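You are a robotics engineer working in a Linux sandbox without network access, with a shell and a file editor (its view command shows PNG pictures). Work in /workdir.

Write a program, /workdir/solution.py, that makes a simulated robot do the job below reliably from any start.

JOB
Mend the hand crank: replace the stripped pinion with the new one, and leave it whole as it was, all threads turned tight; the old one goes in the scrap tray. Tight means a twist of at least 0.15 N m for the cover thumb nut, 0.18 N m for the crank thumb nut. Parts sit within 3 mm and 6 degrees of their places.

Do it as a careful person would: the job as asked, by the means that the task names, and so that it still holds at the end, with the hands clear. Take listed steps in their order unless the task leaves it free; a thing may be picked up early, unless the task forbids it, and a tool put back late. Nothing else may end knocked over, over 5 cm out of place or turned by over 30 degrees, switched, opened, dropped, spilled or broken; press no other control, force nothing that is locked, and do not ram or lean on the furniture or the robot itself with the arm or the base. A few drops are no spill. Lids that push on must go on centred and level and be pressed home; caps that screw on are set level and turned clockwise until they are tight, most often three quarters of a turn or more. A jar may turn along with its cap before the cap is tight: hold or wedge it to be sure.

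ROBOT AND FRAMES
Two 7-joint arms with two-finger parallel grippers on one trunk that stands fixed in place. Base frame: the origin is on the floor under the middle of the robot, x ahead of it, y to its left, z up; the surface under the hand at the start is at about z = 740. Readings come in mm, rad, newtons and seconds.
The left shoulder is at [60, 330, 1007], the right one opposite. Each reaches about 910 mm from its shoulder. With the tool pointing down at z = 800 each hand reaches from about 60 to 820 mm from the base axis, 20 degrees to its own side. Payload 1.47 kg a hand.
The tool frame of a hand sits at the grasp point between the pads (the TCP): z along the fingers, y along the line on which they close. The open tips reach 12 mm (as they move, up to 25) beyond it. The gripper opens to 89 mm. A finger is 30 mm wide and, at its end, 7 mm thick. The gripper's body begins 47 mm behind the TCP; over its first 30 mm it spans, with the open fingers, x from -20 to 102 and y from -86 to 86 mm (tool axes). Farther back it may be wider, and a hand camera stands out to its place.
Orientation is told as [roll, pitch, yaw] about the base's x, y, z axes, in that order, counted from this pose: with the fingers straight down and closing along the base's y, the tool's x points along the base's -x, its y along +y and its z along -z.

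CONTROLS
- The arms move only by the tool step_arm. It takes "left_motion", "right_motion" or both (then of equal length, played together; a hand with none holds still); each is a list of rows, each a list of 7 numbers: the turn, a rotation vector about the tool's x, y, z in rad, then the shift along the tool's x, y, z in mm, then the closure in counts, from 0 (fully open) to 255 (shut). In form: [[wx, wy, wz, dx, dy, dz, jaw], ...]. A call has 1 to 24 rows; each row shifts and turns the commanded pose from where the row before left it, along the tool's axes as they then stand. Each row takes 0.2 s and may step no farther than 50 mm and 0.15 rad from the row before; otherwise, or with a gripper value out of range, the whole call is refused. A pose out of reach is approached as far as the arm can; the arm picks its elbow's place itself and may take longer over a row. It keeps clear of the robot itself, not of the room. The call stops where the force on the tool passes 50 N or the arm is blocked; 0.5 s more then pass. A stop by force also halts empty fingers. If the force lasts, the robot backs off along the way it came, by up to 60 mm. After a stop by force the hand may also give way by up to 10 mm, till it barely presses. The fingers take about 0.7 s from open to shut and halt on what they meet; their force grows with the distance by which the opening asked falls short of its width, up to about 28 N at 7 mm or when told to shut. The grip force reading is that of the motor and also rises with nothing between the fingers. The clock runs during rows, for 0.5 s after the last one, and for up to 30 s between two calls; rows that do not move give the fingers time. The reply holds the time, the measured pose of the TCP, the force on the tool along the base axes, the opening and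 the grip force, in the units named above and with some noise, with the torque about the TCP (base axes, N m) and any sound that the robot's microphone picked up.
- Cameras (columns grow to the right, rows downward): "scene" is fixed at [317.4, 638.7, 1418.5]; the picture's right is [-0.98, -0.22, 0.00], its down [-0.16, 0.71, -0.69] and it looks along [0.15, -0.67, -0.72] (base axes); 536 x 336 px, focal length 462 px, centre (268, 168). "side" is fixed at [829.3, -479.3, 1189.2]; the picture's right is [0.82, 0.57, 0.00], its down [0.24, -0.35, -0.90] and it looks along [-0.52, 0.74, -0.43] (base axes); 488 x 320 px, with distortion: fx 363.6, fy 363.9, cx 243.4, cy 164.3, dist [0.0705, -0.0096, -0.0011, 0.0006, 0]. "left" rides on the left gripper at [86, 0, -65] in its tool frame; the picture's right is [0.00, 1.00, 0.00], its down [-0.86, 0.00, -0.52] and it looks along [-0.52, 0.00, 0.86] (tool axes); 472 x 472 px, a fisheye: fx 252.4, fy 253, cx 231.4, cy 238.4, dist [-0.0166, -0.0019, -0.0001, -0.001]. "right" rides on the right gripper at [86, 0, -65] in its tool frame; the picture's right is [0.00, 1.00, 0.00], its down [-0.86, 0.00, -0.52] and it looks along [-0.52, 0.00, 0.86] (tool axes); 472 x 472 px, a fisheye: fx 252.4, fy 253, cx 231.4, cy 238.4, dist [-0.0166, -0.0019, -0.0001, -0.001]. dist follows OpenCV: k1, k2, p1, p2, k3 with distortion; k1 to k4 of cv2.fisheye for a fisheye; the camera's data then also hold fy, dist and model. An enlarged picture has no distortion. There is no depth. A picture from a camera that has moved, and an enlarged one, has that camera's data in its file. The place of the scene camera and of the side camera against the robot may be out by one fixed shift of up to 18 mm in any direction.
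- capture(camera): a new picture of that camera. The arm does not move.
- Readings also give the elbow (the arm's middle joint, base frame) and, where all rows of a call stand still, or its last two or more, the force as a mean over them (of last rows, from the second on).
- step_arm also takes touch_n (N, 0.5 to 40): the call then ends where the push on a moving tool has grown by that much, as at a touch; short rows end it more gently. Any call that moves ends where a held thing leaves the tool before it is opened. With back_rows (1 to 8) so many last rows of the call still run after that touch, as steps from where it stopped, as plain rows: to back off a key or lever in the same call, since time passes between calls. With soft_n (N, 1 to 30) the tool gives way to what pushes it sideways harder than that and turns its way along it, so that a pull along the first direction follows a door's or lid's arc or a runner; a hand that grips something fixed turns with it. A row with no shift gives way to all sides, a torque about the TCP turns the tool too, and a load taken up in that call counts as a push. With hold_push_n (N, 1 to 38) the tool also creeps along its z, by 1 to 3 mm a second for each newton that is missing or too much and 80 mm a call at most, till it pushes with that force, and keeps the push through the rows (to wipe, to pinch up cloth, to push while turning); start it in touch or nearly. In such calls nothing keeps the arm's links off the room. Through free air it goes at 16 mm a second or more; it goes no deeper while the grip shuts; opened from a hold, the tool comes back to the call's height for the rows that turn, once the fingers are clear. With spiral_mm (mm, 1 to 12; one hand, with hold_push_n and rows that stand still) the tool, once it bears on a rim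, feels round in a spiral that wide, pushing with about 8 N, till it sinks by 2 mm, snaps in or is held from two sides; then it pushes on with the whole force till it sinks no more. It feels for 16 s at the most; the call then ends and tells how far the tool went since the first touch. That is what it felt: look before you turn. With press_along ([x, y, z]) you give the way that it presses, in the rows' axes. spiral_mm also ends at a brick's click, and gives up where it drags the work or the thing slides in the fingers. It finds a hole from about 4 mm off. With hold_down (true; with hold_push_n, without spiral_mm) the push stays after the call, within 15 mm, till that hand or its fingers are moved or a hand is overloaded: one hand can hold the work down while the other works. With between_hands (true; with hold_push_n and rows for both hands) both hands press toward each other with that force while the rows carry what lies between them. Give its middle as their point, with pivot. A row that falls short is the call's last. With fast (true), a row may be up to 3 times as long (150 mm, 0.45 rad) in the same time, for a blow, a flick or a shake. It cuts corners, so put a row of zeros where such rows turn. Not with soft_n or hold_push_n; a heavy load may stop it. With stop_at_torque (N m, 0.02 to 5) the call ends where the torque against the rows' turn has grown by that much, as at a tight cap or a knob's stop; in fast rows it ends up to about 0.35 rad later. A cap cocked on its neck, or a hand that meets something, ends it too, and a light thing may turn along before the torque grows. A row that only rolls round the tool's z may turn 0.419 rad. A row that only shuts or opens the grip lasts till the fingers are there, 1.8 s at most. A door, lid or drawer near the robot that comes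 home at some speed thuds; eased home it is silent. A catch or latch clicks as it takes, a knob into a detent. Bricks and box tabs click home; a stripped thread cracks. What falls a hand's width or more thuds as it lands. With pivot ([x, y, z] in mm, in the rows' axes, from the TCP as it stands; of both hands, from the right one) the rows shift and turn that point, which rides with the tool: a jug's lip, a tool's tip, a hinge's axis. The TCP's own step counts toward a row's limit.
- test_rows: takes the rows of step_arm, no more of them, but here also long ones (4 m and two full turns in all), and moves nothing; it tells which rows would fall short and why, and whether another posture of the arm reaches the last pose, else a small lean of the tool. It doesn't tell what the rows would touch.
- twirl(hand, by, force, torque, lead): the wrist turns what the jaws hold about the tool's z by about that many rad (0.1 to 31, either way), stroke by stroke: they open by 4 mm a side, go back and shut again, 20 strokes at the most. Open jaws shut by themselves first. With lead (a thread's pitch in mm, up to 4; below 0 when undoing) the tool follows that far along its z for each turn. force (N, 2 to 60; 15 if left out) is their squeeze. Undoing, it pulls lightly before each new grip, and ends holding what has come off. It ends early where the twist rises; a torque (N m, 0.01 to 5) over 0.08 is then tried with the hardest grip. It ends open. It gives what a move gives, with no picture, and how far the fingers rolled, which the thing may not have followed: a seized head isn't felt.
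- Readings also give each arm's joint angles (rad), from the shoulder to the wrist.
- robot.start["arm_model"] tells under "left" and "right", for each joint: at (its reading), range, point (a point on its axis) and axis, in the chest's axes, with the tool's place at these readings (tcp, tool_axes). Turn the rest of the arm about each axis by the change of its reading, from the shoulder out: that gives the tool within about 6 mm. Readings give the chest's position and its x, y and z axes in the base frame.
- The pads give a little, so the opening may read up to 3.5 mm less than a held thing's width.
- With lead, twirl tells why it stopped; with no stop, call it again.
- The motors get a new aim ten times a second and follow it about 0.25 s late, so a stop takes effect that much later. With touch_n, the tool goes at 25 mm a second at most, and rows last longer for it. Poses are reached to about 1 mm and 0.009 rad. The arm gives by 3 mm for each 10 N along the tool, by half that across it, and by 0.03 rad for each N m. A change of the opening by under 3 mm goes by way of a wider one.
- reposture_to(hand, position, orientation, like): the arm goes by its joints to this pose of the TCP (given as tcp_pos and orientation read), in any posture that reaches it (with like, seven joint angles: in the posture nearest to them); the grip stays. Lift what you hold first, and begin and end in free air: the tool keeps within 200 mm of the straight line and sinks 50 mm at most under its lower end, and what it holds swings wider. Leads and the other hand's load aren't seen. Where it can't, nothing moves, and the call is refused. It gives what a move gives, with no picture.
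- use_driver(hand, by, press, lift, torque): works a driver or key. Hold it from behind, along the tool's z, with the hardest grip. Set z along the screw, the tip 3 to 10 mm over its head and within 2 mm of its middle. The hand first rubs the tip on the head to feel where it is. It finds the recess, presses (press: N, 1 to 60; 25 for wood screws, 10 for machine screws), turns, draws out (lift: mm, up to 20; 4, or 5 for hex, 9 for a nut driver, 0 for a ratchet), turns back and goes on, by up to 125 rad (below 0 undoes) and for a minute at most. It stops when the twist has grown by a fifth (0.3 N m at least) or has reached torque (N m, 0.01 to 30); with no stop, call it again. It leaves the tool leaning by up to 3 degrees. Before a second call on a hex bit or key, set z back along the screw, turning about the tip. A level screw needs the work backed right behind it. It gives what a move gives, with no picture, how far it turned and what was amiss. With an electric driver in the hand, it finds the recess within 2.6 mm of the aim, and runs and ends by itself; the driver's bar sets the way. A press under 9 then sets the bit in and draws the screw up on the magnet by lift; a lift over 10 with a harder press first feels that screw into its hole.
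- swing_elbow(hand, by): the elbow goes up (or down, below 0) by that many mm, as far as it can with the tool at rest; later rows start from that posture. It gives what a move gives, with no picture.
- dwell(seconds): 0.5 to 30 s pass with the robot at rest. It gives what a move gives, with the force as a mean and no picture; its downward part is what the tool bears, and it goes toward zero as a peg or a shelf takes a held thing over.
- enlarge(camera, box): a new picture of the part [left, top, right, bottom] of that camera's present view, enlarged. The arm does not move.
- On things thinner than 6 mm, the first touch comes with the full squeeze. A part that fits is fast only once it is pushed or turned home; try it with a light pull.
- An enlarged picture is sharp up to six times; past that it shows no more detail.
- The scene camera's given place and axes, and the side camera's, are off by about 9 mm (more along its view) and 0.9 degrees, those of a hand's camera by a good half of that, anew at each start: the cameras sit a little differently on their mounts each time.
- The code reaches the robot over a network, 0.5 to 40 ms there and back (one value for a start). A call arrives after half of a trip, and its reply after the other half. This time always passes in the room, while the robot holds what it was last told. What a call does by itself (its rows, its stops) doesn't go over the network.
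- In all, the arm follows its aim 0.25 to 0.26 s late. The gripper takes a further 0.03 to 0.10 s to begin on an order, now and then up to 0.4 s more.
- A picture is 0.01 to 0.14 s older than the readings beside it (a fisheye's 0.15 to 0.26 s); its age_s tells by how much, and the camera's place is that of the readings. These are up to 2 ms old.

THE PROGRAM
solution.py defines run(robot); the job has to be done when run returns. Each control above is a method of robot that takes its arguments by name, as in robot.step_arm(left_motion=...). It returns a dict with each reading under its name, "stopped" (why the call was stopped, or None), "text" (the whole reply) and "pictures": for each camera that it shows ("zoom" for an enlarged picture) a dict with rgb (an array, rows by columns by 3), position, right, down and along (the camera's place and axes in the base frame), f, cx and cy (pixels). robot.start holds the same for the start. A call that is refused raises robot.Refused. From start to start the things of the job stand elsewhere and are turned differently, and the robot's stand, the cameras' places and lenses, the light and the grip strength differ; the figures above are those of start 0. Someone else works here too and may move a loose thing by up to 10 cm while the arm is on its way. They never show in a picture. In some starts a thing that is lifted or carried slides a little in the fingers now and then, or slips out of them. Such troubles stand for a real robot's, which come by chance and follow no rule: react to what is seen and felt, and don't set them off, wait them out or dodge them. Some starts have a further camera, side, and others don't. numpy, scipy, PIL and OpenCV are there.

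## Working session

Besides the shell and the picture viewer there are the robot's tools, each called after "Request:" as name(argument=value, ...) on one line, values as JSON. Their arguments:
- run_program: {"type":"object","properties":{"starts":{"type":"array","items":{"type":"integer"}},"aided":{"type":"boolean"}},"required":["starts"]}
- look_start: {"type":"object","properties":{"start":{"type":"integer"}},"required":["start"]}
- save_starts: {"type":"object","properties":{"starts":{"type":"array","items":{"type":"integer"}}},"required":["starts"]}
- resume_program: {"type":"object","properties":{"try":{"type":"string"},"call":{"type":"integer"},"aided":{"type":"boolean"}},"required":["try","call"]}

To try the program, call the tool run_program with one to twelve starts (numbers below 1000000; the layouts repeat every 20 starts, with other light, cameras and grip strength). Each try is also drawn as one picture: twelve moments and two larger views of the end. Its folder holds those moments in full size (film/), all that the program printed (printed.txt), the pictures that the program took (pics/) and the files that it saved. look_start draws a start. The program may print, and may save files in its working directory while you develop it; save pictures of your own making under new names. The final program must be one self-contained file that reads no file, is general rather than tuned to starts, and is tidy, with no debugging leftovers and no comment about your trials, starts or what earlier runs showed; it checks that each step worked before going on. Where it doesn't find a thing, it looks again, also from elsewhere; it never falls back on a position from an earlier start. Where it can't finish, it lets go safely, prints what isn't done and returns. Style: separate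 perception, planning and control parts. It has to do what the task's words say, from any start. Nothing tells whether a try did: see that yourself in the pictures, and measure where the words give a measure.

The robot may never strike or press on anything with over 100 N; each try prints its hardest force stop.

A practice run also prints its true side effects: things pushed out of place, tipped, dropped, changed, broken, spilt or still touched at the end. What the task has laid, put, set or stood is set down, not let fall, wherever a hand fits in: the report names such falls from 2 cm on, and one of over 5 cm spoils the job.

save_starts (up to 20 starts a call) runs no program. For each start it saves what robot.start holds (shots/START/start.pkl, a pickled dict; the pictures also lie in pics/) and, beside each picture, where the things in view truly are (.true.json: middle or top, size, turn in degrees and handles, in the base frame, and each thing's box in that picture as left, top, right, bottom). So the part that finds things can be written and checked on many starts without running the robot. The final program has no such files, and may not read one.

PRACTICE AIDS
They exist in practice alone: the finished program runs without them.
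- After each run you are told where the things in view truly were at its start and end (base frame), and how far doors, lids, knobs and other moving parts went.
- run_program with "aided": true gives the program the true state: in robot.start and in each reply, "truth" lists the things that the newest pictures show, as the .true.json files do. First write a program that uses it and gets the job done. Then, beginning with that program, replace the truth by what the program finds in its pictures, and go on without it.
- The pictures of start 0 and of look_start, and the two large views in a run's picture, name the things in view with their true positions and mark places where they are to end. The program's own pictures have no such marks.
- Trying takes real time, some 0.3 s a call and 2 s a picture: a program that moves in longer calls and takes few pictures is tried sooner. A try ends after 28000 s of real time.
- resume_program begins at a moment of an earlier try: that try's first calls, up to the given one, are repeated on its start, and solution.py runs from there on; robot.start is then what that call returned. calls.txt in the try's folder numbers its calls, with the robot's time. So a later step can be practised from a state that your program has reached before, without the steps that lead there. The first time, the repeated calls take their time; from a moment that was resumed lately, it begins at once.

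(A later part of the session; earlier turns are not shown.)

View /workdir/v/a.png

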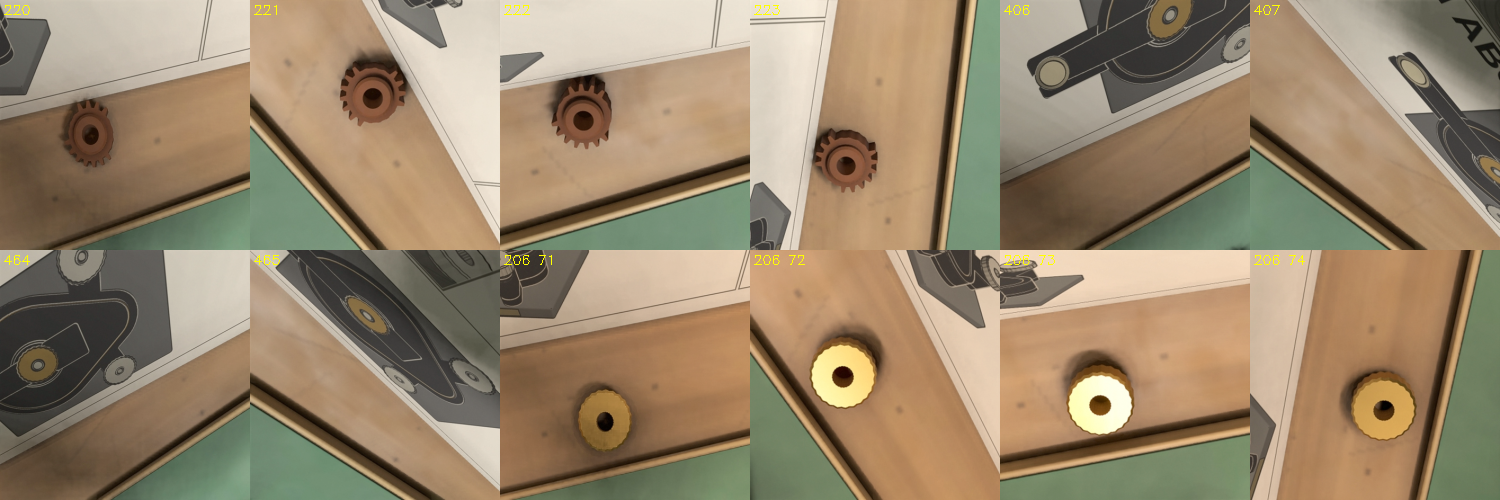

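```bash
cd /workdir && wc -l src/* && cat src/p1_head* src/p2_model*
```

```text
   80 src/p1_head.py
  247 src/p2_model.py
  354 src/p3_vision.py
  122 src/p3b_tumbled.py
  328 src/p4_plan.py
  178 src/p5_hand.py
  611 src/p6_work.py
 1920 total
"""Mend the hand crank: take it apart, swap the pinion and put it together again.

Lengths are in mm and angles in rad. A pose is a 4 x 4 matrix in the base frame.
"""
from contextlib import suppress
from dataclasses import dataclass, field, replace
from functools import partial, reduce
from itertools import chain, islice, product
from operator import itemgetter

import cv2
import numpy as np
from numpy.lib.stride_tricks import sliding_window_view
from scipy.ndimage import binary_erosion, maximum_filter1d
from scipy.optimize import least_squares
from scipy.spatial import cKDTree
from scipy.spatial.transform import Rotation


class Failure(Exception):
    """A step could not be done."""


# ================================================================ geometry

def wrap(angle, period=2 * np.pi):
    return (angle + period / 2) % period - period / 2


def heading(angle):
    return np.array([np.cos(angle), np.sin(angle), 0.0])


def frame(position, axes=np.eye(3)):
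    pose = np.eye(4)
    pose[:3, :3], pose[:3, 3] = axes, position
    return pose


def upright(position, yaw=0.0):
    return frame(position, Rotation.from_euler("z", yaw).as_matrix())


def pitched(position, yaw, pitch):
    return frame(position, Rotation.from_euler("yz", [pitch, yaw]).as_matrix())


def twist(motion):
    """The pose made of a shift (first three numbers) and a rotation vector."""
    return frame(motion[:3], Rotation.from_rotvec(motion[3:]).as_matrix())


def apply(pose, points):
    return np.asarray(points, float) @ pose[:3, :3].T + pose[:3, 3]


def yaw_of(pose):
    return np.arctan2(pose[1, 0], pose[0, 0])


def levelled(pose):
    return upright(pose[:3, 3], yaw_of(pose))


def raised(pose, by):
    return frame([0, 0, by]) @ pose


def tilt_of(pose):
    return np.arccos(np.clip(pose[2, 2], -1, 1))


def at_height(point, z):
    return np.array([point[0], point[1], z], float)


def distance(a, b):
    """The distance between two points, seen from above."""
    return float(np.hypot(a[0] - b[0], a[1] - b[1]))


# ================================================================ the things

OPENINGS = (0, 18.5, 26, 36.9, 54, 88.7)


def closure(opening):
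    return float(np.interp(opening, OPENINGS, (255, 200, 180, 150, 100, 0)))


def tip_reach(opening):
    """How far the fingertips reach beyond the TCP."""
    return float(np.interp(opening, OPENINGS, (24.3, 25.4, 25.1, 24.5, 22.2, 12.5)))


@dataclass
class Edges:
    """Points along a thing's edges. Those with a wall are seen only from the side that it faces."""
    points: np.ndarray
    tangents: np.ndarray
    walls: np.ndarray
    lines: np.ndarray
    weights: np.ndarray

    def __add__(self, other):
        return Edges(*(np.concatenate(pair) for pair in zip(vars(self).values(), vars(other).values())))

    def where(self, test):
        keep = test(*self.points.T)
        return Edges(*(values[keep] for values in vars(self).values()))

    def moved(self, pose):
        axes = pose[:3, :3].T
        return Edges(apply(pose, self.points), self.tangents @ axes, self.walls @ axes, self.lines, self.weights)

    def paired(self):
        """These edges and their mirror image across the x axis."""
        return self + self.moved(np.diag([1.0, -1, 1, 1]))

    def facing(self, pose, eye):
        sight = apply(np.linalg.inv(pose), eye) - self.points
        sight /= np.linalg.norm(sight, axis=1, keepdims=True)
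        return ~self.walls.any(axis=1) | ((self.walls * sight).sum(axis=1) > 0.1)


def trace(corners, z, spacing=2.0, wall=False, line=False, weight=1.0):
    """Edges along a chain of corners at height z; with wall, they are seen only from its right."""
    corners = np.asarray(corners, float)
    lengths = np.r_[0, np.cumsum(np.linalg.norm(np.diff(corners, axis=0), axis=1))]
    count = max(round(lengths[-1] / spacing), 1)
    places = (np.arange(count) + 0.5) * lengths[-1] / count

    def at(s):
        return np.column_stack([np.interp(s, lengths, c) for c in corners.T] + [np.full(count, float(z))])

    tangents = at(places + 0.01) - at(places - 0.01)
    tangents /= np.linalg.norm(tangents, axis=1, keepdims=True)
    return Edges(at(places), tangents, wall * np.cross(tangents, [0, 0, 1]), np.full(count, line),
                 np.full(count, weight))


def arc(radius, x=0.0, y=0.0, first=0.0, last=360.0):
    angles = np.radians(np.linspace(first, last, 121))
    return np.column_stack([x + radius * np.cos(angles), y + radius * np.sin(angles)])


def box(x0, x1, y0, y1):
    return np.array([[x0, y0], [x1, y0], [x1, y1], [x0, y1], [x0, y0]], float)


def circle(radius, z, x=0.0, y=0.0, **kind):
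    return trace(arc(radius, x, y), z, min(0.3 * radius, 1.5), **kind)


def casing(inset=0.0):
    """The outline that the cover and the casting under it share, without the ears."""
    corners = np.vstack([arc(18.9 - inset, 48, 0, -61.4, 61.4), arc(41.9 - inset, 0, 0, 61.4, 298.6)])
    return np.vstack([corners, corners[:1]])


EAR = np.vstack([[50.4, 23.5], arc(8.5, 46, 41, -13.7, 166.3), [35.1, 32.3]])


def casing_edges(z):
    return trace(casing(), z).where(lambda x, y, _: (x < 30) | (x > 52)) + trace(EAR, z).paired()


def pinion_edges():
    corners = [[10.65, -1.16], [13.3, -0.6], [13.3, 0.6], [10.65, 1.16], [10.4, 2.55]]
    tooth = reduce(Edges.__add__, (trace(corners[k:k + 2], 12, 3.0) for k in range(4)))
    teeth = reduce(Edges.__add__, (tooth.moved(upright([0, 0, 0], k * np.pi / 9)) for k in range(18)))
    return teeth + circle(7, 16) + circle(4, 16) + circle(8.05, 15.1, wall=True)


def nut_edges(radius, bore):
    return (circle(radius - 0.87, 14) + circle(bore, 14, weight=2.0)
            + circle(radius, 12.8, wall=True) + circle(radius, 4.8, wall=True))


class Solid:
    """A thing made of upright slabs, less some hollows; each is an outline and two heights. Marks are lines on it."""

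    def __init__(self, slabs, hollows=(), marks=()):
        corners = np.vstack([outline for outline, _, _ in slabs])
        self.low = np.floor(np.r_[corners.min(axis=0), 0]) - 2
        high = np.r_[corners.max(axis=0), max(top for _, _, top in slabs)] + 3
        filled = np.zeros((high - self.low).astype(int)[::-1], np.uint8)
        for fill, (outline, bottom, top) in [(1, slab) for slab in slabs] + [(0, hollow) for hollow in hollows]:
            for layer in filled[bottom + 2:top + 2]:
                cv2.fillPoly(layer, [np.round((outline - self.low[:2] - 0.5) * 16).astype(np.int32)], fill, shift=4)
        self.core = binary_erosion(filled).T
        rims = [self._rim(outline, z, side) for outline, *heights in (*slabs, *hollows)
                for z, side in zip(heights, (-1, 1))]
        self.rims = reduce(Edges.__add__, (*rims, *marks))
        self.sides = np.concatenate([self._side(outline, z) for outline, bottom, top in slabs
                                     for z in range(bottom + 1, top, 2)], axis=1)
        inside, surface = (np.argwhere(cells) + self.low + 0.5 for cells in (self.core, (filled.T > 0) & ~self.core))
        self.inner = inside[np.random.default_rng(0).choice(len(inside), 256)]
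        self.skin = np.vstack([surface[np.unique(surface // 5, axis=0, return_index=True)[1]], self.rims.points[::2]])
        self.middle = (self.skin.min(axis=0) + self.skin.max(axis=0)) / 2
        self.radius, self.top = np.hypot(*self.skin[:, :2].T).max(), self.skin[:, 2].max()
        self.extent = np.linalg.norm(self.skin - self.middle, axis=1).max()

    def _rim(self, outline, z, side):
        rim = trace(outline, z, wall=True)
        sharp = ~self.contains(rim.points - 3.5 * rim.walls + [0, 0, 2 * side])
        return replace(rim, walls=0 * rim.walls).where(lambda *_: sharp)

    @staticmethod
    def _side(outline, z):
        """Points round an outline, with the ways that the wall faces before and after each."""
        ring = trace(outline, z, wall=True)
        return (ring.points + np.roll(ring.points, 1, axis=0)) / 2, np.roll(ring.walls, 1, axis=0), ring.walls

    def foot(self, pose):
        """The point under the middle of the solid at that pose, as low as its lowest."""
        return at_height(apply(pose, self.middle), apply(pose, self.skin)[:, 2].min())

    def contains(self, points):
        cells = np.clip(points - self.low, 0, np.array(self.core.shape) - 1).astype(int)
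        return self.core[cells[..., 0], cells[..., 1], cells[..., 2]]

    def hides(self, points, eye):
        sight = eye - points
        sight /= np.linalg.norm(sight, axis=1, keepdims=True)
        return self.contains(points + np.geomspace(1, 100, 28)[:, None, None] * sight).any(axis=0)

    def contour(self, eye):
        """The rims and the outline that an eye at this point sees."""
        before, after = ((eye - self.sides[0]) * self.sides[1:]).sum(axis=-1) > 0
        points = self.sides[0][before != after]
        ones = np.ones(len(points))
        edges = self.rims + Edges(points, np.outer(ones, [0, 0, 1]), 0 * points, ones < 0, ones)
        return edges.where(lambda *_: ~self.hides(edges.points, eye))


def nut_solid(radius, collar, bore):
    return Solid([(arc(radius), 5, 13), (arc(radius - 0.9), 4, 14), (arc(collar), 0, 4)], [(arc(bore), 0, 14)])


def ears(bottom, top):
    return [(np.vstack([EAR, EAR[:1]]), bottom, top), (np.vstack([EAR, EAR[:1]])[::-1] * [1, -1], bottom, top)]


def across(centre, width, step=180.0, first=0.0):
    """Level grips through a point of a part, every so many degrees: their frames (closing along y) and width."""
    return [(upright(centre, np.radians(angle)), width) for angle in np.arange(first, first + 360, step)]


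@dataclass(eq=False)
class Shape:
    """A kind of part. Its origin is at the foot of its bore, and x points from the axle to the pinion."""
    edges: Edges  # the exact ones, seen from above
    solid: Solid
    grips: list  # for taking it however it lies
    grip: np.ndarray  # the hand's pose for working with it
    width: float  # between the fingers, in that grip
    period: float  # the turn after which it fits again, 0 if it is round
    entry: float  # how far over its seat it begins to slide on
    lead: float = 0.0  # of its thread
    torque: float = 0.0  # at which it is tight
    stance: np.ndarray = field(default_factory=lambda: np.eye(4))  # how it rests on the mat

    @property
    def small(self):
        return self.solid.radius < 20


STUDS = (upright([46, 41, 0]), upright([46, -41, 0]))
THREAD_TURNS = 6

CRANK_NUT = Shape(nut_edges(13.2, 4.27), nut_solid(13.2, 7.6, 4.3), across([0, 0, 9], 26.7, 15),
                  grip=upright([0, 0, 28]), width=26.7, period=0, entry=12, lead=1.25, torque=0.18)
COVER_NUT = Shape(nut_edges(12.21, 3.28), nut_solid(12.2, 6.8, 3.3), across([0, 0, 9], 24.7, 15),
                  grip=upright([0, 0, 28]), width=24.7, period=0, entry=11, lead=1.0, torque=0.15)
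PINION = Shape(pinion_edges(), Solid([(arc(12.6), 0, 12), (arc(8), 12, 16)], [(arc(4), 0, 16)]),
               across([0, 0, 6], 23.8, 15),
               grip=upright([5, 0, 28]), width=23.8, period=np.pi / 9, entry=16)
GOLD_LINE = trace(casing(5.45), 23.3, line=True, weight=2.0)
COVER = Shape(GOLD_LINE + casing_edges(23) + circle(3.5, 23, 46, 41).paired() + circle(10.75, 34),
              Solid([(casing(), 0, 23), (arc(17), 23, 34), *ears(19, 23)],
                    [(casing(3), 0, 20), (arc(10.75), 20, 34), *((arc(3.5, 46, y), 19, 23) for y in (41, -41))],
                    [GOLD_LINE]),
              across([0, 0, 29], 34.0, 15) + across([0, 0, 12], 83.8)
              + across([46, 41, 21], 17.0, first=76.3) + across([46, -41, 21], 17.0, first=-76.3),
              grip=upright([0, 0, 49.5]), width=34.0, period=2 * np.pi, entry=36)
CRANK_ARM = Shape(trace([[11, -11.9], [31.9, -11.9], [31.9, 11.9], [11, 11.9]], 16, 1.5)
                  + trace([[31.9, -10], [31.9, 10]], 5, 1.5, wall=True) + circle(12, 16) + circle(4.25, 16)
                  + trace([[-14, 9.56], [-60, 8.3]], 12).paired() + circle(8, 61.2, -71.9)
                  + trace(arc(6.24, -71.9, 0, -80, 80), 12.8, 1.0, wall=True),
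                  Solid([(arc(12.7), 1, 15), (arc(11.7), 0, 16),
                         (np.vstack([[31.7, -12.4], [31.7, 12.4], arc(11.7, 0, 0, 80, -80), [31.7, -12.4]]), 5, 16),
                         (np.vstack([[-6, -10.2], [-6, 10.2], arc(8, -72, 0, 90, 270), [-6, -10.2]]), 5, 12),
                         *((arc(np.interp(z, (10, 28, 44, 60), (6.3, 9.2, 10.7, 8)), -72), z, z + 4)
                           for z in range(12, 60, 4))],
                        [(arc(4.25), 0, 16)]),
                  across([12, 0, 9], 26.0) + across([-30, 0, 8], 19.0) + across([-72, 0, 44], 20.0, 15),
                  grip=upright([12, 0, 28]), width=26.0, period=2 * np.pi, entry=28,
                  stance=twist([0, 0, 0.8, 0, -0.075, 0]))

PLATE_EDGES = trace(box(-43.7, 83.7, -49.8, 49.8), 15.2, 3.0).where(lambda x, y, z: (x > -43) | (abs(y) > 25))
AXLE_EDGES = circle(3, 88)
STUD_EDGES = circle(2, 58, 46, 41).paired()
HUB_EDGES = circle(8.8, 60)
PIN_EDGES = circle(2.45, 42, 48) + circle(7.05, 26, 48).where(lambda x, y, z: x > 44)
GEARBOX_EDGES = casing_edges(24).where(lambda x, y, z: x > -5) + circle(30.9, 36)
BODY = Solid([(box(-44, 84, -50, 50), 0, 16), (box(-83, -40, -15, 15), 16, 24), (casing(), 16, 24), *ears(16, 24),
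              (arc(37), 26, 36), (arc(9.5), 24, 60), (arc(4), 60, 88), (arc(7, 48), 24, 26), (arc(3.5, 48), 26, 42),
              *((arc(radius, 46, y), 24, top) for radius, top in ((4.5, 43), (3, 58)) for y in (41, -41))])
TRAY = Solid([(box(-55, 55, -40, 40), 0, 22)], [(box(-52, 52, -37, 37), 4, 22)])
TRAY_SIZE = np.array([110.0, 80.0, 22.0])
TRAY_FLOOR = 4.0
MAT_THICKNESS = 12.0


@dataclass(eq=False)
class Part:
    """A part, its seat in the body's frame, and its pose where it lies loose."""
    name: str
    shape: Shape
    seat: np.ndarray
    loose: np.ndarray = None
    held: bool = False

    @property
    def seated(self):
        return self.loose is None and not self.held
```

```bash
cd /workdir && cat src/p4_plan*
```

```text
# ================================================================ planning

SHOULDERS = {"left": np.array([60.0, 330.0, 1007.0]), "right": np.array([60.0, -330.0, 1007.0])}
SHOULDER = SHOULDERS["left"]
CAMERA = np.array([86.0, 0.0, 64.0])
WRIST = np.array([0.0, 0.0, 240.0])
WRIST_RANGE = 2.6
PITCH_RANGE = (-1.0, 0.6)
PAD_POINTS = [np.array([x, 0.0, z]) for z in (-19, -22, -25) for x in (0, 4, -4, 8, -8)]


def azimuth(position, side="left"):
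    return np.arctan2(*(position[:2] - SHOULDERS[side][:2])[::-1])


def within_reach(pose):
    """Whether the arm can hold the hand at this pose and a little above it, with room for the wrist to turn."""
    wrist = apply(pose, WRIST) + [0, 0, 40]
    bearing = azimuth(wrist)
    return (distance(wrist, SHOULDER) > 200 and np.linalg.norm(wrist - SHOULDER) < 705
            and pose[:3, 2] @ heading(bearing) < 0.6 and abs(wrap(yaw_of(pose) - bearing)) <= WRIST_RANGE + 0.15)


def looking_at(point, yaw, height, ahead=0.0, pitch=0.0):
    """The hand's pose that has the camera at some height over a point, or so far beyond it."""
    return pitched(point + [0, 0, height] + ahead * heading(yaw), yaw, pitch) @ frame(-CAMERA)


def viewpoint(point, yaw, height, ahead=0.0):
    """A pose in reach, turned as little as may be from that yaw, for looking down on a point."""
    for pitch, back in ((0, 0), (0, 50), (-0.4, 50), (-0.8, 120)):
        for turn in (0, 0.4, -0.4, 0.8, -0.8, 1.4, -1.4, 2.2, -2.2, np.pi):
            pose = looking_at(point, yaw + turn, height, ahead - back, pitch)
            if within_reach(pose):
                return pose
    raise Failure("the arm can't get to where it is needed")


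def hand_boxes(opening):
    """Boxes round the hand, in its frame, each as its lowest and its highest corner."""
    tip, half = -tip_reach(opening), opening / 2
    boxes = [[[-20, -half - 42, tip + 48], [20, half + 42, 77]], [[-20, -35, 47], [102, 35, 100]],
             [[-42, -86, 77], [42, 86, 110]], [[-55, -86, 110], [55, 86, 260]]]
    for outer, z in ((half + 8, tip), (half + 16, tip + 16)):
        boxes += [[[-15, half, z], [15, outer, 40]], [[-15, -outer, z], [15, -half, 40]]]
    return np.array(boxes, float)


def filling(boxes, spacing=15.0):
    """Points that fill some boxes, corners included."""
    return np.vstack([list(product(*(np.linspace(a, b, int((b - a) / spacing) + 2) for a, b in corners.T)))
                      for corners in boxes])


def clearance(pose, boxes, obstacles):
    """How far the hand's boxes are from the nearest obstacle; gaps along the fingers, better known, count more."""
    local = apply(np.linalg.inv(pose), obstacles)
    local = local[np.abs(local[:, :2]).max(axis=1) < 140]
    gaps = np.maximum(np.maximum(boxes[:, :1] - local, local - boxes[:, 1:]), 0)
    return np.linalg.norm(gaps * [1, 1, 4], axis=-1).min(initial=40.0)


def sweep(start, goal, turn, count):
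    """Poses along the straight way between two poses, which turns by so much about the vertical."""
    lean = Rotation.from_matrix(upright([0, 0, 0], -turn)[:3, :3] @ goal[:3, :3] @ start[:3, :3].T).as_rotvec()
    return [upright(start[:3, 3] + share * (goal[:3, 3] - start[:3, 3]), share * turn)
            @ twist(np.r_[0, 0, 0, share * lean]) @ frame([0, 0, 0], start[:3, :3])
            for share in np.linspace(0, 1, count + 1)]


def backed_off(pose, by):
    """The pose moved as nearly upward as it can be while the fingers stay in their planes."""
    way = np.array([0, 0, 1]) - pose[2, 1] * pose[:3, 1]
    return frame(by * way / np.linalg.norm(way)) @ pose


def righting(lean):
    """The hand's pitch that stands a part upright which leans so in it, or else lays it on its side."""
    pitch = np.clip(-lean, *PITCH_RANGE)
    return pitch if abs(lean + pitch) < 0.5 else np.clip(np.sign(lean) * np.pi / 2 - lean, *PITCH_RANGE)


def standing(shape, hold, place, yaw, pitch=0.0):
    """The hand's pose that has a held part righted, then tipped by a further pitch, and resting on a place."""
    up = hold[:3, :3] @ shape.stance[2, :3]
    pose = pitched([0, 0, 0], yaw, righting(np.arctan2(up[0], up[2])) + pitch)
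    return frame(place - shape.solid.foot(pose @ hold)) @ pose


def can_go_on(shape, pose):
    """Whether the hand can work with a part that stands at this pose, or right it if it lies on its side."""
    if tilt_of(pose) < 0.8:
        return shape.small or within_reach(levelled(pose) @ shape.grip)
    place, up = apply(pose, shape.solid.middle) + 40 * pose[:3, 2], np.arctan2(pose[1, 2], pose[0, 2])
    return any(within_reach(pitched(place, up + turn, pitch)) for turn, pitch in zip((np.pi, 0), PITCH_RANGE))


def clear_of_floor(pose, opening, floor):
    """The pose, raised as far as is needed for no part of the hand to be under a floor."""
    return raised(pose, max(floor - apply(pose, filling(hand_boxes(opening), np.inf))[:, 2].min(), 0))


def holds_well(shape, hold):
    """Whether a held part sits in the fingers about as it was taken."""
    slide = apply(hold, shape.grip[:3, 3] * [not shape.small, 1, 1])
    return abs(slide[0]) < 9 and abs(slide[2]) < 4.5 and tilt_of(hold) < 0.25


def sits(part, body, pose):
    """Whether a part at that pose is on its seat."""
    off = np.linalg.inv(body @ part.seat) @ pose
    return np.linalg.norm(off[:3, 3]) < 2.2 and (part.shape.small or abs(yaw_of(off)) < 0.08)


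def lies_on_seat(part, body, pose):
    """Whether a part at that roughly known pose has fallen back on to its seat."""
    middle = part.shape.solid.middle
    return np.linalg.norm(apply(body @ part.seat, middle) - apply(pose, middle)) < 3 and tilt_of(pose) < 0.45


class Relief:
    """The heights of some obstacles, spread sideways by a margin, over a level ground."""
    CELL, MARGIN, HEADROOM = 4.0, 16.0, 14.0

    def __init__(self, obstacles, ground):
        self.low = obstacles[:, :2].min(axis=0) - 2 * self.MARGIN
        size = (obstacles[:, :2].max(axis=0) + 2 * self.MARGIN - self.low) / self.CELL
        self.heights = np.full(size.astype(int), ground, np.float32)
        np.maximum.at(self.heights, self._cells(obstacles), obstacles[:, 2])
        span = int(2 * self.MARGIN / self.CELL) + 1
        self.heights = cv2.dilate(self.heights, cv2.getStructuringElement(cv2.MORPH_ELLIPSE, (span, span)))

    def _cells(self, points):
        cells = np.clip((points[:, :2] - self.low) / self.CELL, 0, np.array(self.heights.shape) - 1)
        return tuple(cells.astype(int).T)

    def over(self, pose, bulk):
        """The pose, raised as far as is needed for these points of it to be over everything."""
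        points = apply(pose, bulk)
        return raised(pose, max((self.heights[self._cells(points)] - points[:, 2]).max() + self.HEADROOM, 0))

    def route(self, way, bulk, climb):
        """The poses of a way, raised to pass over everything, with no more than some climb between two."""
        heights = maximum_filter1d([self.over(pose, bulk)[2, 3] for pose in way], 3)
        steps = np.arange(len(way))
        heights = (heights - climb * np.abs(steps - steps[:, None])).max(axis=1)
        return [raised(pose, height - pose[2, 3]) for pose, height in zip(way, heights)]


class Bench:
    """What is known of the mat and the things on it, and where the hand has room."""

    def __init__(self):
        self.floor = 752.0
        self.low, self.high = np.array([350.0, -260.0]), np.array([670.0, 540.0])
        self.colour = self.body = self.tray = None
        self.clutter = np.empty((0, 3))
        self.crank_nut = Part("crank thumb nut", CRANK_NUT, upright([0, 0, 76]))
        self.crank_arm = Part("crank arm", CRANK_ARM, upright([0, 0, 60]))
        self.cover_nuts = [Part("cover thumb nut", COVER_NUT, raised(stud, 47)) for stud in STUDS]
        self.cover = Part("gear cover", COVER, upright([0, 0, 24]))
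        self.old_pinion = Part("stripped pinion", PINION, upright([48, 0, 26]))
        self.new_pinion = Part("new pinion", PINION, upright([48, 0, 26]), loose=upright([0, 0, 0]))
        self.parts = [self.crank_nut, self.crank_arm, *self.cover_nuts, self.cover, self.old_pinion, self.new_pinion]

    def pose_of(self, part):
        return self.body @ part.seat if part.seated else part.loose

    def crank_edges(self):
        """The edges that the body and the parts on it show from above."""
        edges = PLATE_EDGES + AXLE_EDGES + STUD_EDGES
        if not self.crank_arm.seated:
            edges += HUB_EDGES
        if self.cover.seated:
            cover = COVER.edges.moved(self.cover.seat).where(lambda x, y, z: z < 50)
            for nut in self.cover_nuts:
                if nut.seated:
                    cover = cover.where(lambda x, y, z: np.hypot(x - nut.seat[0, 3], y - nut.seat[1, 3]) > 16)
            edges += cover
        else:
            edges += GEARBOX_EDGES
            if not (self.old_pinion.seated or self.new_pinion.seated):
                edges += PIN_EDGES
        if self.crank_arm.seated:
            edges = edges.where(lambda x, y, z: (x > 0) | (abs(y) > 20) | (z > 70))
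        for nut in (self.crank_nut, *self.cover_nuts):
            if nut.seated:
                edges += nut.shape.edges.moved(nut.seat).where(lambda x, y, z: z > nut.seat[2, 3] + 13.5)
        return edges

    def solids(self, without=None):
        """The solid and the pose of everything on the mat but one part."""
        parts = [(part.shape.solid, self.pose_of(part)) for part in self.parts if not part.held and part is not without]
        return [(BODY, self.body), *parts] + [(TRAY, self.tray)] * (self.tray is not None)

    def things(self, without=None):
        return np.vstack([self.clutter] + [apply(pose, solid.skin) for solid, pose in self.solids(without)])

    def over_ground(self, points):
        """How far the lowest of some points is over the mat, or over the table round it."""
        beside = np.any((points[:, :2] < self.low - 4) | (points[:, :2] > self.high + 4), axis=1)
        return (points[:, 2] - self.floor + MAT_THICKNESS * beside).min()

    def obstacles(self, without=None):
        """The things on the mat, and whatever may lean beyond them and its far edge or stand at its ends."""
        lying = [part.shape.solid.foot(part.loose)[0] for part in self.parts if not part.seated and not part.held]
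        foot = max(self.high[0] + 14, max(lying, default=0.0) + 21)
        y, height = np.meshgrid(np.arange(self.low[1], self.high[1], 20.0), np.arange(0.0, 260.0, 12.0))
        leaflet = np.column_stack([(foot + 0.45 * height).ravel(), y.ravel(), height.ravel()])
        ends = list(product(np.arange(self.low[0], self.high[0] + 60, 10.0), (self.low[1] - 5, self.high[1] + 5),
                            np.arange(15.0, 106.0, 15.0)))
        around = np.vstack([leaflet, ends]) + [0, 0, self.floor]
        return around if self.body is None else np.vstack([around, self.things(without)])

    def hideouts(self, part, strays):
        """Where a lost part may be: at some stray patches on the mat, on the things near by, or behind the mat."""
        solid, things, tile = part.shape.solid, self.things(without=part), 56.0
        last = at_height(solid.foot(part.loose), self.floor)
        on_post = [raised(self.body @ part.seat, rise) for rise in np.arange(0, part.shape.entry + 6, 5)]

        def hideout(place, reach):
            under = np.abs(things - place)[:, :2].max(axis=1) < reach + 0.3 * solid.extent
            likely = [pose for pose in on_post if distance(apply(pose, solid.middle), place) < reach + 10]
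            return Hideout(place, reach, (things[under, 2] - place[2]).max(initial=3.0), likely)

        patches = [at_height(blob.points.mean(axis=0), self.floor) for blob in strays if blob.area > 12 * solid.extent]
        tiles = np.unique(np.round((things - last) / tile) * [tile, tile, 0], axis=0) + last
        behind = np.array([[self.high[0] + 8 + tile / 2, y, self.floor - MAT_THICKNESS]
                           for y in np.arange(self.low[1], self.high[1], tile)])
        nearest = partial(sorted, key=partial(distance, last))
        return ([hideout(place, 14 + 0.3 * solid.extent) for place in nearest(patches)[:4]]
                + [hideout(place, tile / 2 + 4) for place in nearest(tiles)[:12] + nearest(behind)[:9]])

    def grasp(self, part, yaw):
        """The hand's pose for working with a part that has room for the fingers and is near that yaw, if any."""
        shape, pose = part.shape, self.pose_of(part)
        turns = [0.0] if part.seated and shape.period else np.arange(0, 6.28, shape.period or np.pi / 36)
        options = (levelled(pose) @ upright([0, 0, 0], turn) @ shape.grip for turn in turns)
        boxes, obstacles = hand_boxes(shape.width + 11), self.obstacles(without=part)
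        rooms = [(clearance(option, boxes, obstacles), option) for option in options if within_reach(option)]
        scored = [(min(room, 15) - 3 * abs(wrap(yaw_of(option) - yaw)), option) for room, option in rooms
                  if part.seated or room > 3]
        return max(scored, key=itemgetter(0))[1] if scored else None

    def rescues(self, part):
        """Hand poses, with the width and the opening, that take a part however it lies; those that right it first."""
        shape, corners, options = part.shape, filling(hand_boxes(30), np.inf), []
        for (grip, width), angle in product(shape.grips, np.radians(np.arange(-180, 180, 5))):
            turned = part.loose @ grip @ pitched([0, 0, 0], 0, angle)
            pitch, laid = np.arctan2(-turned[2, 0], turned[2, 2]), righting(-angle)
            if abs(turned[2, 1]) > 0.45 or not PITCH_RANGE[0] <= pitch <= PITCH_RANGE[1]:
                continue
            cost = (10 * abs(laid - angle) + abs(pitch) + abs(laid) + 8 * abs(turned[2, 1])
                    + 0.03 * np.linalg.norm(grip[:3, 3] - shape.grip[:3, 3]))
            for pad in PAD_POINTS:
                pose = turned @ frame(-pad)
                if self.over_ground(apply(pose, corners)) > 0.5 and within_reach(pose):
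                    fall = -apply(standing(shape, np.linalg.inv(pose) @ part.loose, 0.0, 0.0), corners)[:, 2].min()
                    options.append((cost + 0.1 * np.linalg.norm(pad - PAD_POINTS[0]) + 0.2 * max(fall, 0), pose, width))
        obstacles = self.obstacles()
        for room, spread in ((4.0, 12), (2.5, 9), (1.0, 7)):
            for _, pose, width in sorted(options, key=itemgetter(0)):
                opening = min(width + spread, OPENINGS[-1])
                if all(clearance(backed_off(pose, by), hand_boxes(opening), obstacles) > room for by in (0, 14, 30)):
                    yield pose, width, opening

    def placing(self, part, hold, yaw):
        """The hand's pose, as near to that yaw as the part allows, that has the held part on its seat."""
        seat, wanted = self.body @ part.seat, yaw + yaw_of(hold)
        if part.shape.period:
            wanted -= wrap(wanted - yaw_of(seat), part.shape.period)
        return upright(seat[:3, 3], wanted) @ np.linalg.inv(hold)

    def parking(self, shape, hold, width, start):
        """The nearest place on the bare mat, and the hand's yaw, for a held part, well clear of everything else."""
        cell, obstacles, boxes = 4.0, self.obstacles(), hand_boxes(width + 16)
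        free = np.ones(((self.high - self.low) / cell).astype(int) + 1, np.uint8)

        def cells(points):
            return tuple(np.clip((points[..., :2] - self.low) / cell, 0, np.array(free.shape) - 1).astype(int).T)

        free[cells(self.things())] = 0
        free[[0, -1]] = free[:, [0, -1]] = 0
        room = cell * cv2.distanceTransform(free, cv2.DIST_L2, 5)
        places = np.array(list(product(*map(np.arange, self.low, self.high, (16.0, 16.0)), [self.floor])))
        places = np.array([place for place in places if 300 < distance(place, SHOULDER) < 600])
        options = []
        for turn in np.arange(-4, 5) * np.pi / 4:
            hand = standing(shape, hold, 0.0, yaw_of(start) + turn)
            gaps = room[cells(places[:, None] + apply(hand @ hold, shape.solid.rims.points[::4]))].min(axis=0)
            wanted = 40 if tilt_of(hand @ hold) < 0.2 else 80
            costs = np.hypot(*(places - start[:3, 3])[:, :2].T) + 60 * abs(turn) + 12 * np.maximum(wanted - gaps, 0)
            options += [(cost, gap, place, frame(place) @ hand) for cost, gap, place in zip(costs, gaps, places)]
        options.sort(key=itemgetter(0))
        for (part_room, hand_room), (_, gap, place, hand) in product(((27, 18), (27, 10), (14, 10), (14, 4)), options):
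            if gap > part_room and within_reach(hand) and can_go_on(shape, hand @ hold) \
                    and clearance(hand, boxes, obstacles) > hand_room:
                return place, yaw_of(hand)
        raise Failure("the mat has no free place")

    def scrapping(self, shape, hold, yaw):
        """A place in the tray for a held part, and the hand's yaw and pitch there."""
        boxes, obstacles = hand_boxes(shape.width + 9), self.obstacles()
        scored = []
        for x, turn, pitch in product((0, 18, -18), np.arange(12) * np.pi / 6, (0.0, -0.2, -0.4, -0.6)):
            option = apply(self.tray, [x, 0, TRAY_FLOOR]), yaw_of(self.tray) + turn, pitch
            hand = standing(shape, hold, *option)
            if within_reach(hand):
                room = clearance(hand, boxes, obstacles[obstacles[:, 2] > self.floor + TRAY_FLOOR + 2])
                scored.append((min(room, 12) + 20 * pitch - 0.1 * abs(x) - abs(wrap(option[1] - yaw)), option))
        if not scored:
            raise Failure("the scrap tray is out of reach")
        return max(scored, key=itemgetter(0))[1]

    def in_tray(self, point):
        return bool(np.all(np.abs(apply(np.linalg.inv(self.tray), point)) < TRAY_SIZE * [0.5, 0.5, 1]))

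    def free_turn(self, part):
        """The longest span of yaws through which the hand can turn on a nut."""
        position = apply(self.body @ part.seat, part.shape.grip[:3, 3])
        yaws = azimuth(position) + np.linspace(-WRIST_RANGE, WRIST_RANGE, 27)
        boxes, obstacles = hand_boxes(part.shape.width + 8), self.obstacles(without=part)
        room = np.array([clearance(upright(position, yaw), boxes, obstacles) for yaw in yaws])
        free = np.flatnonzero(room >= min(6.0, np.median(room)))
        span = max(np.split(free, np.flatnonzero(np.diff(free) > 1) + 1), key=len)
        return yaws[span[0]], yaws[span[-1]]
```

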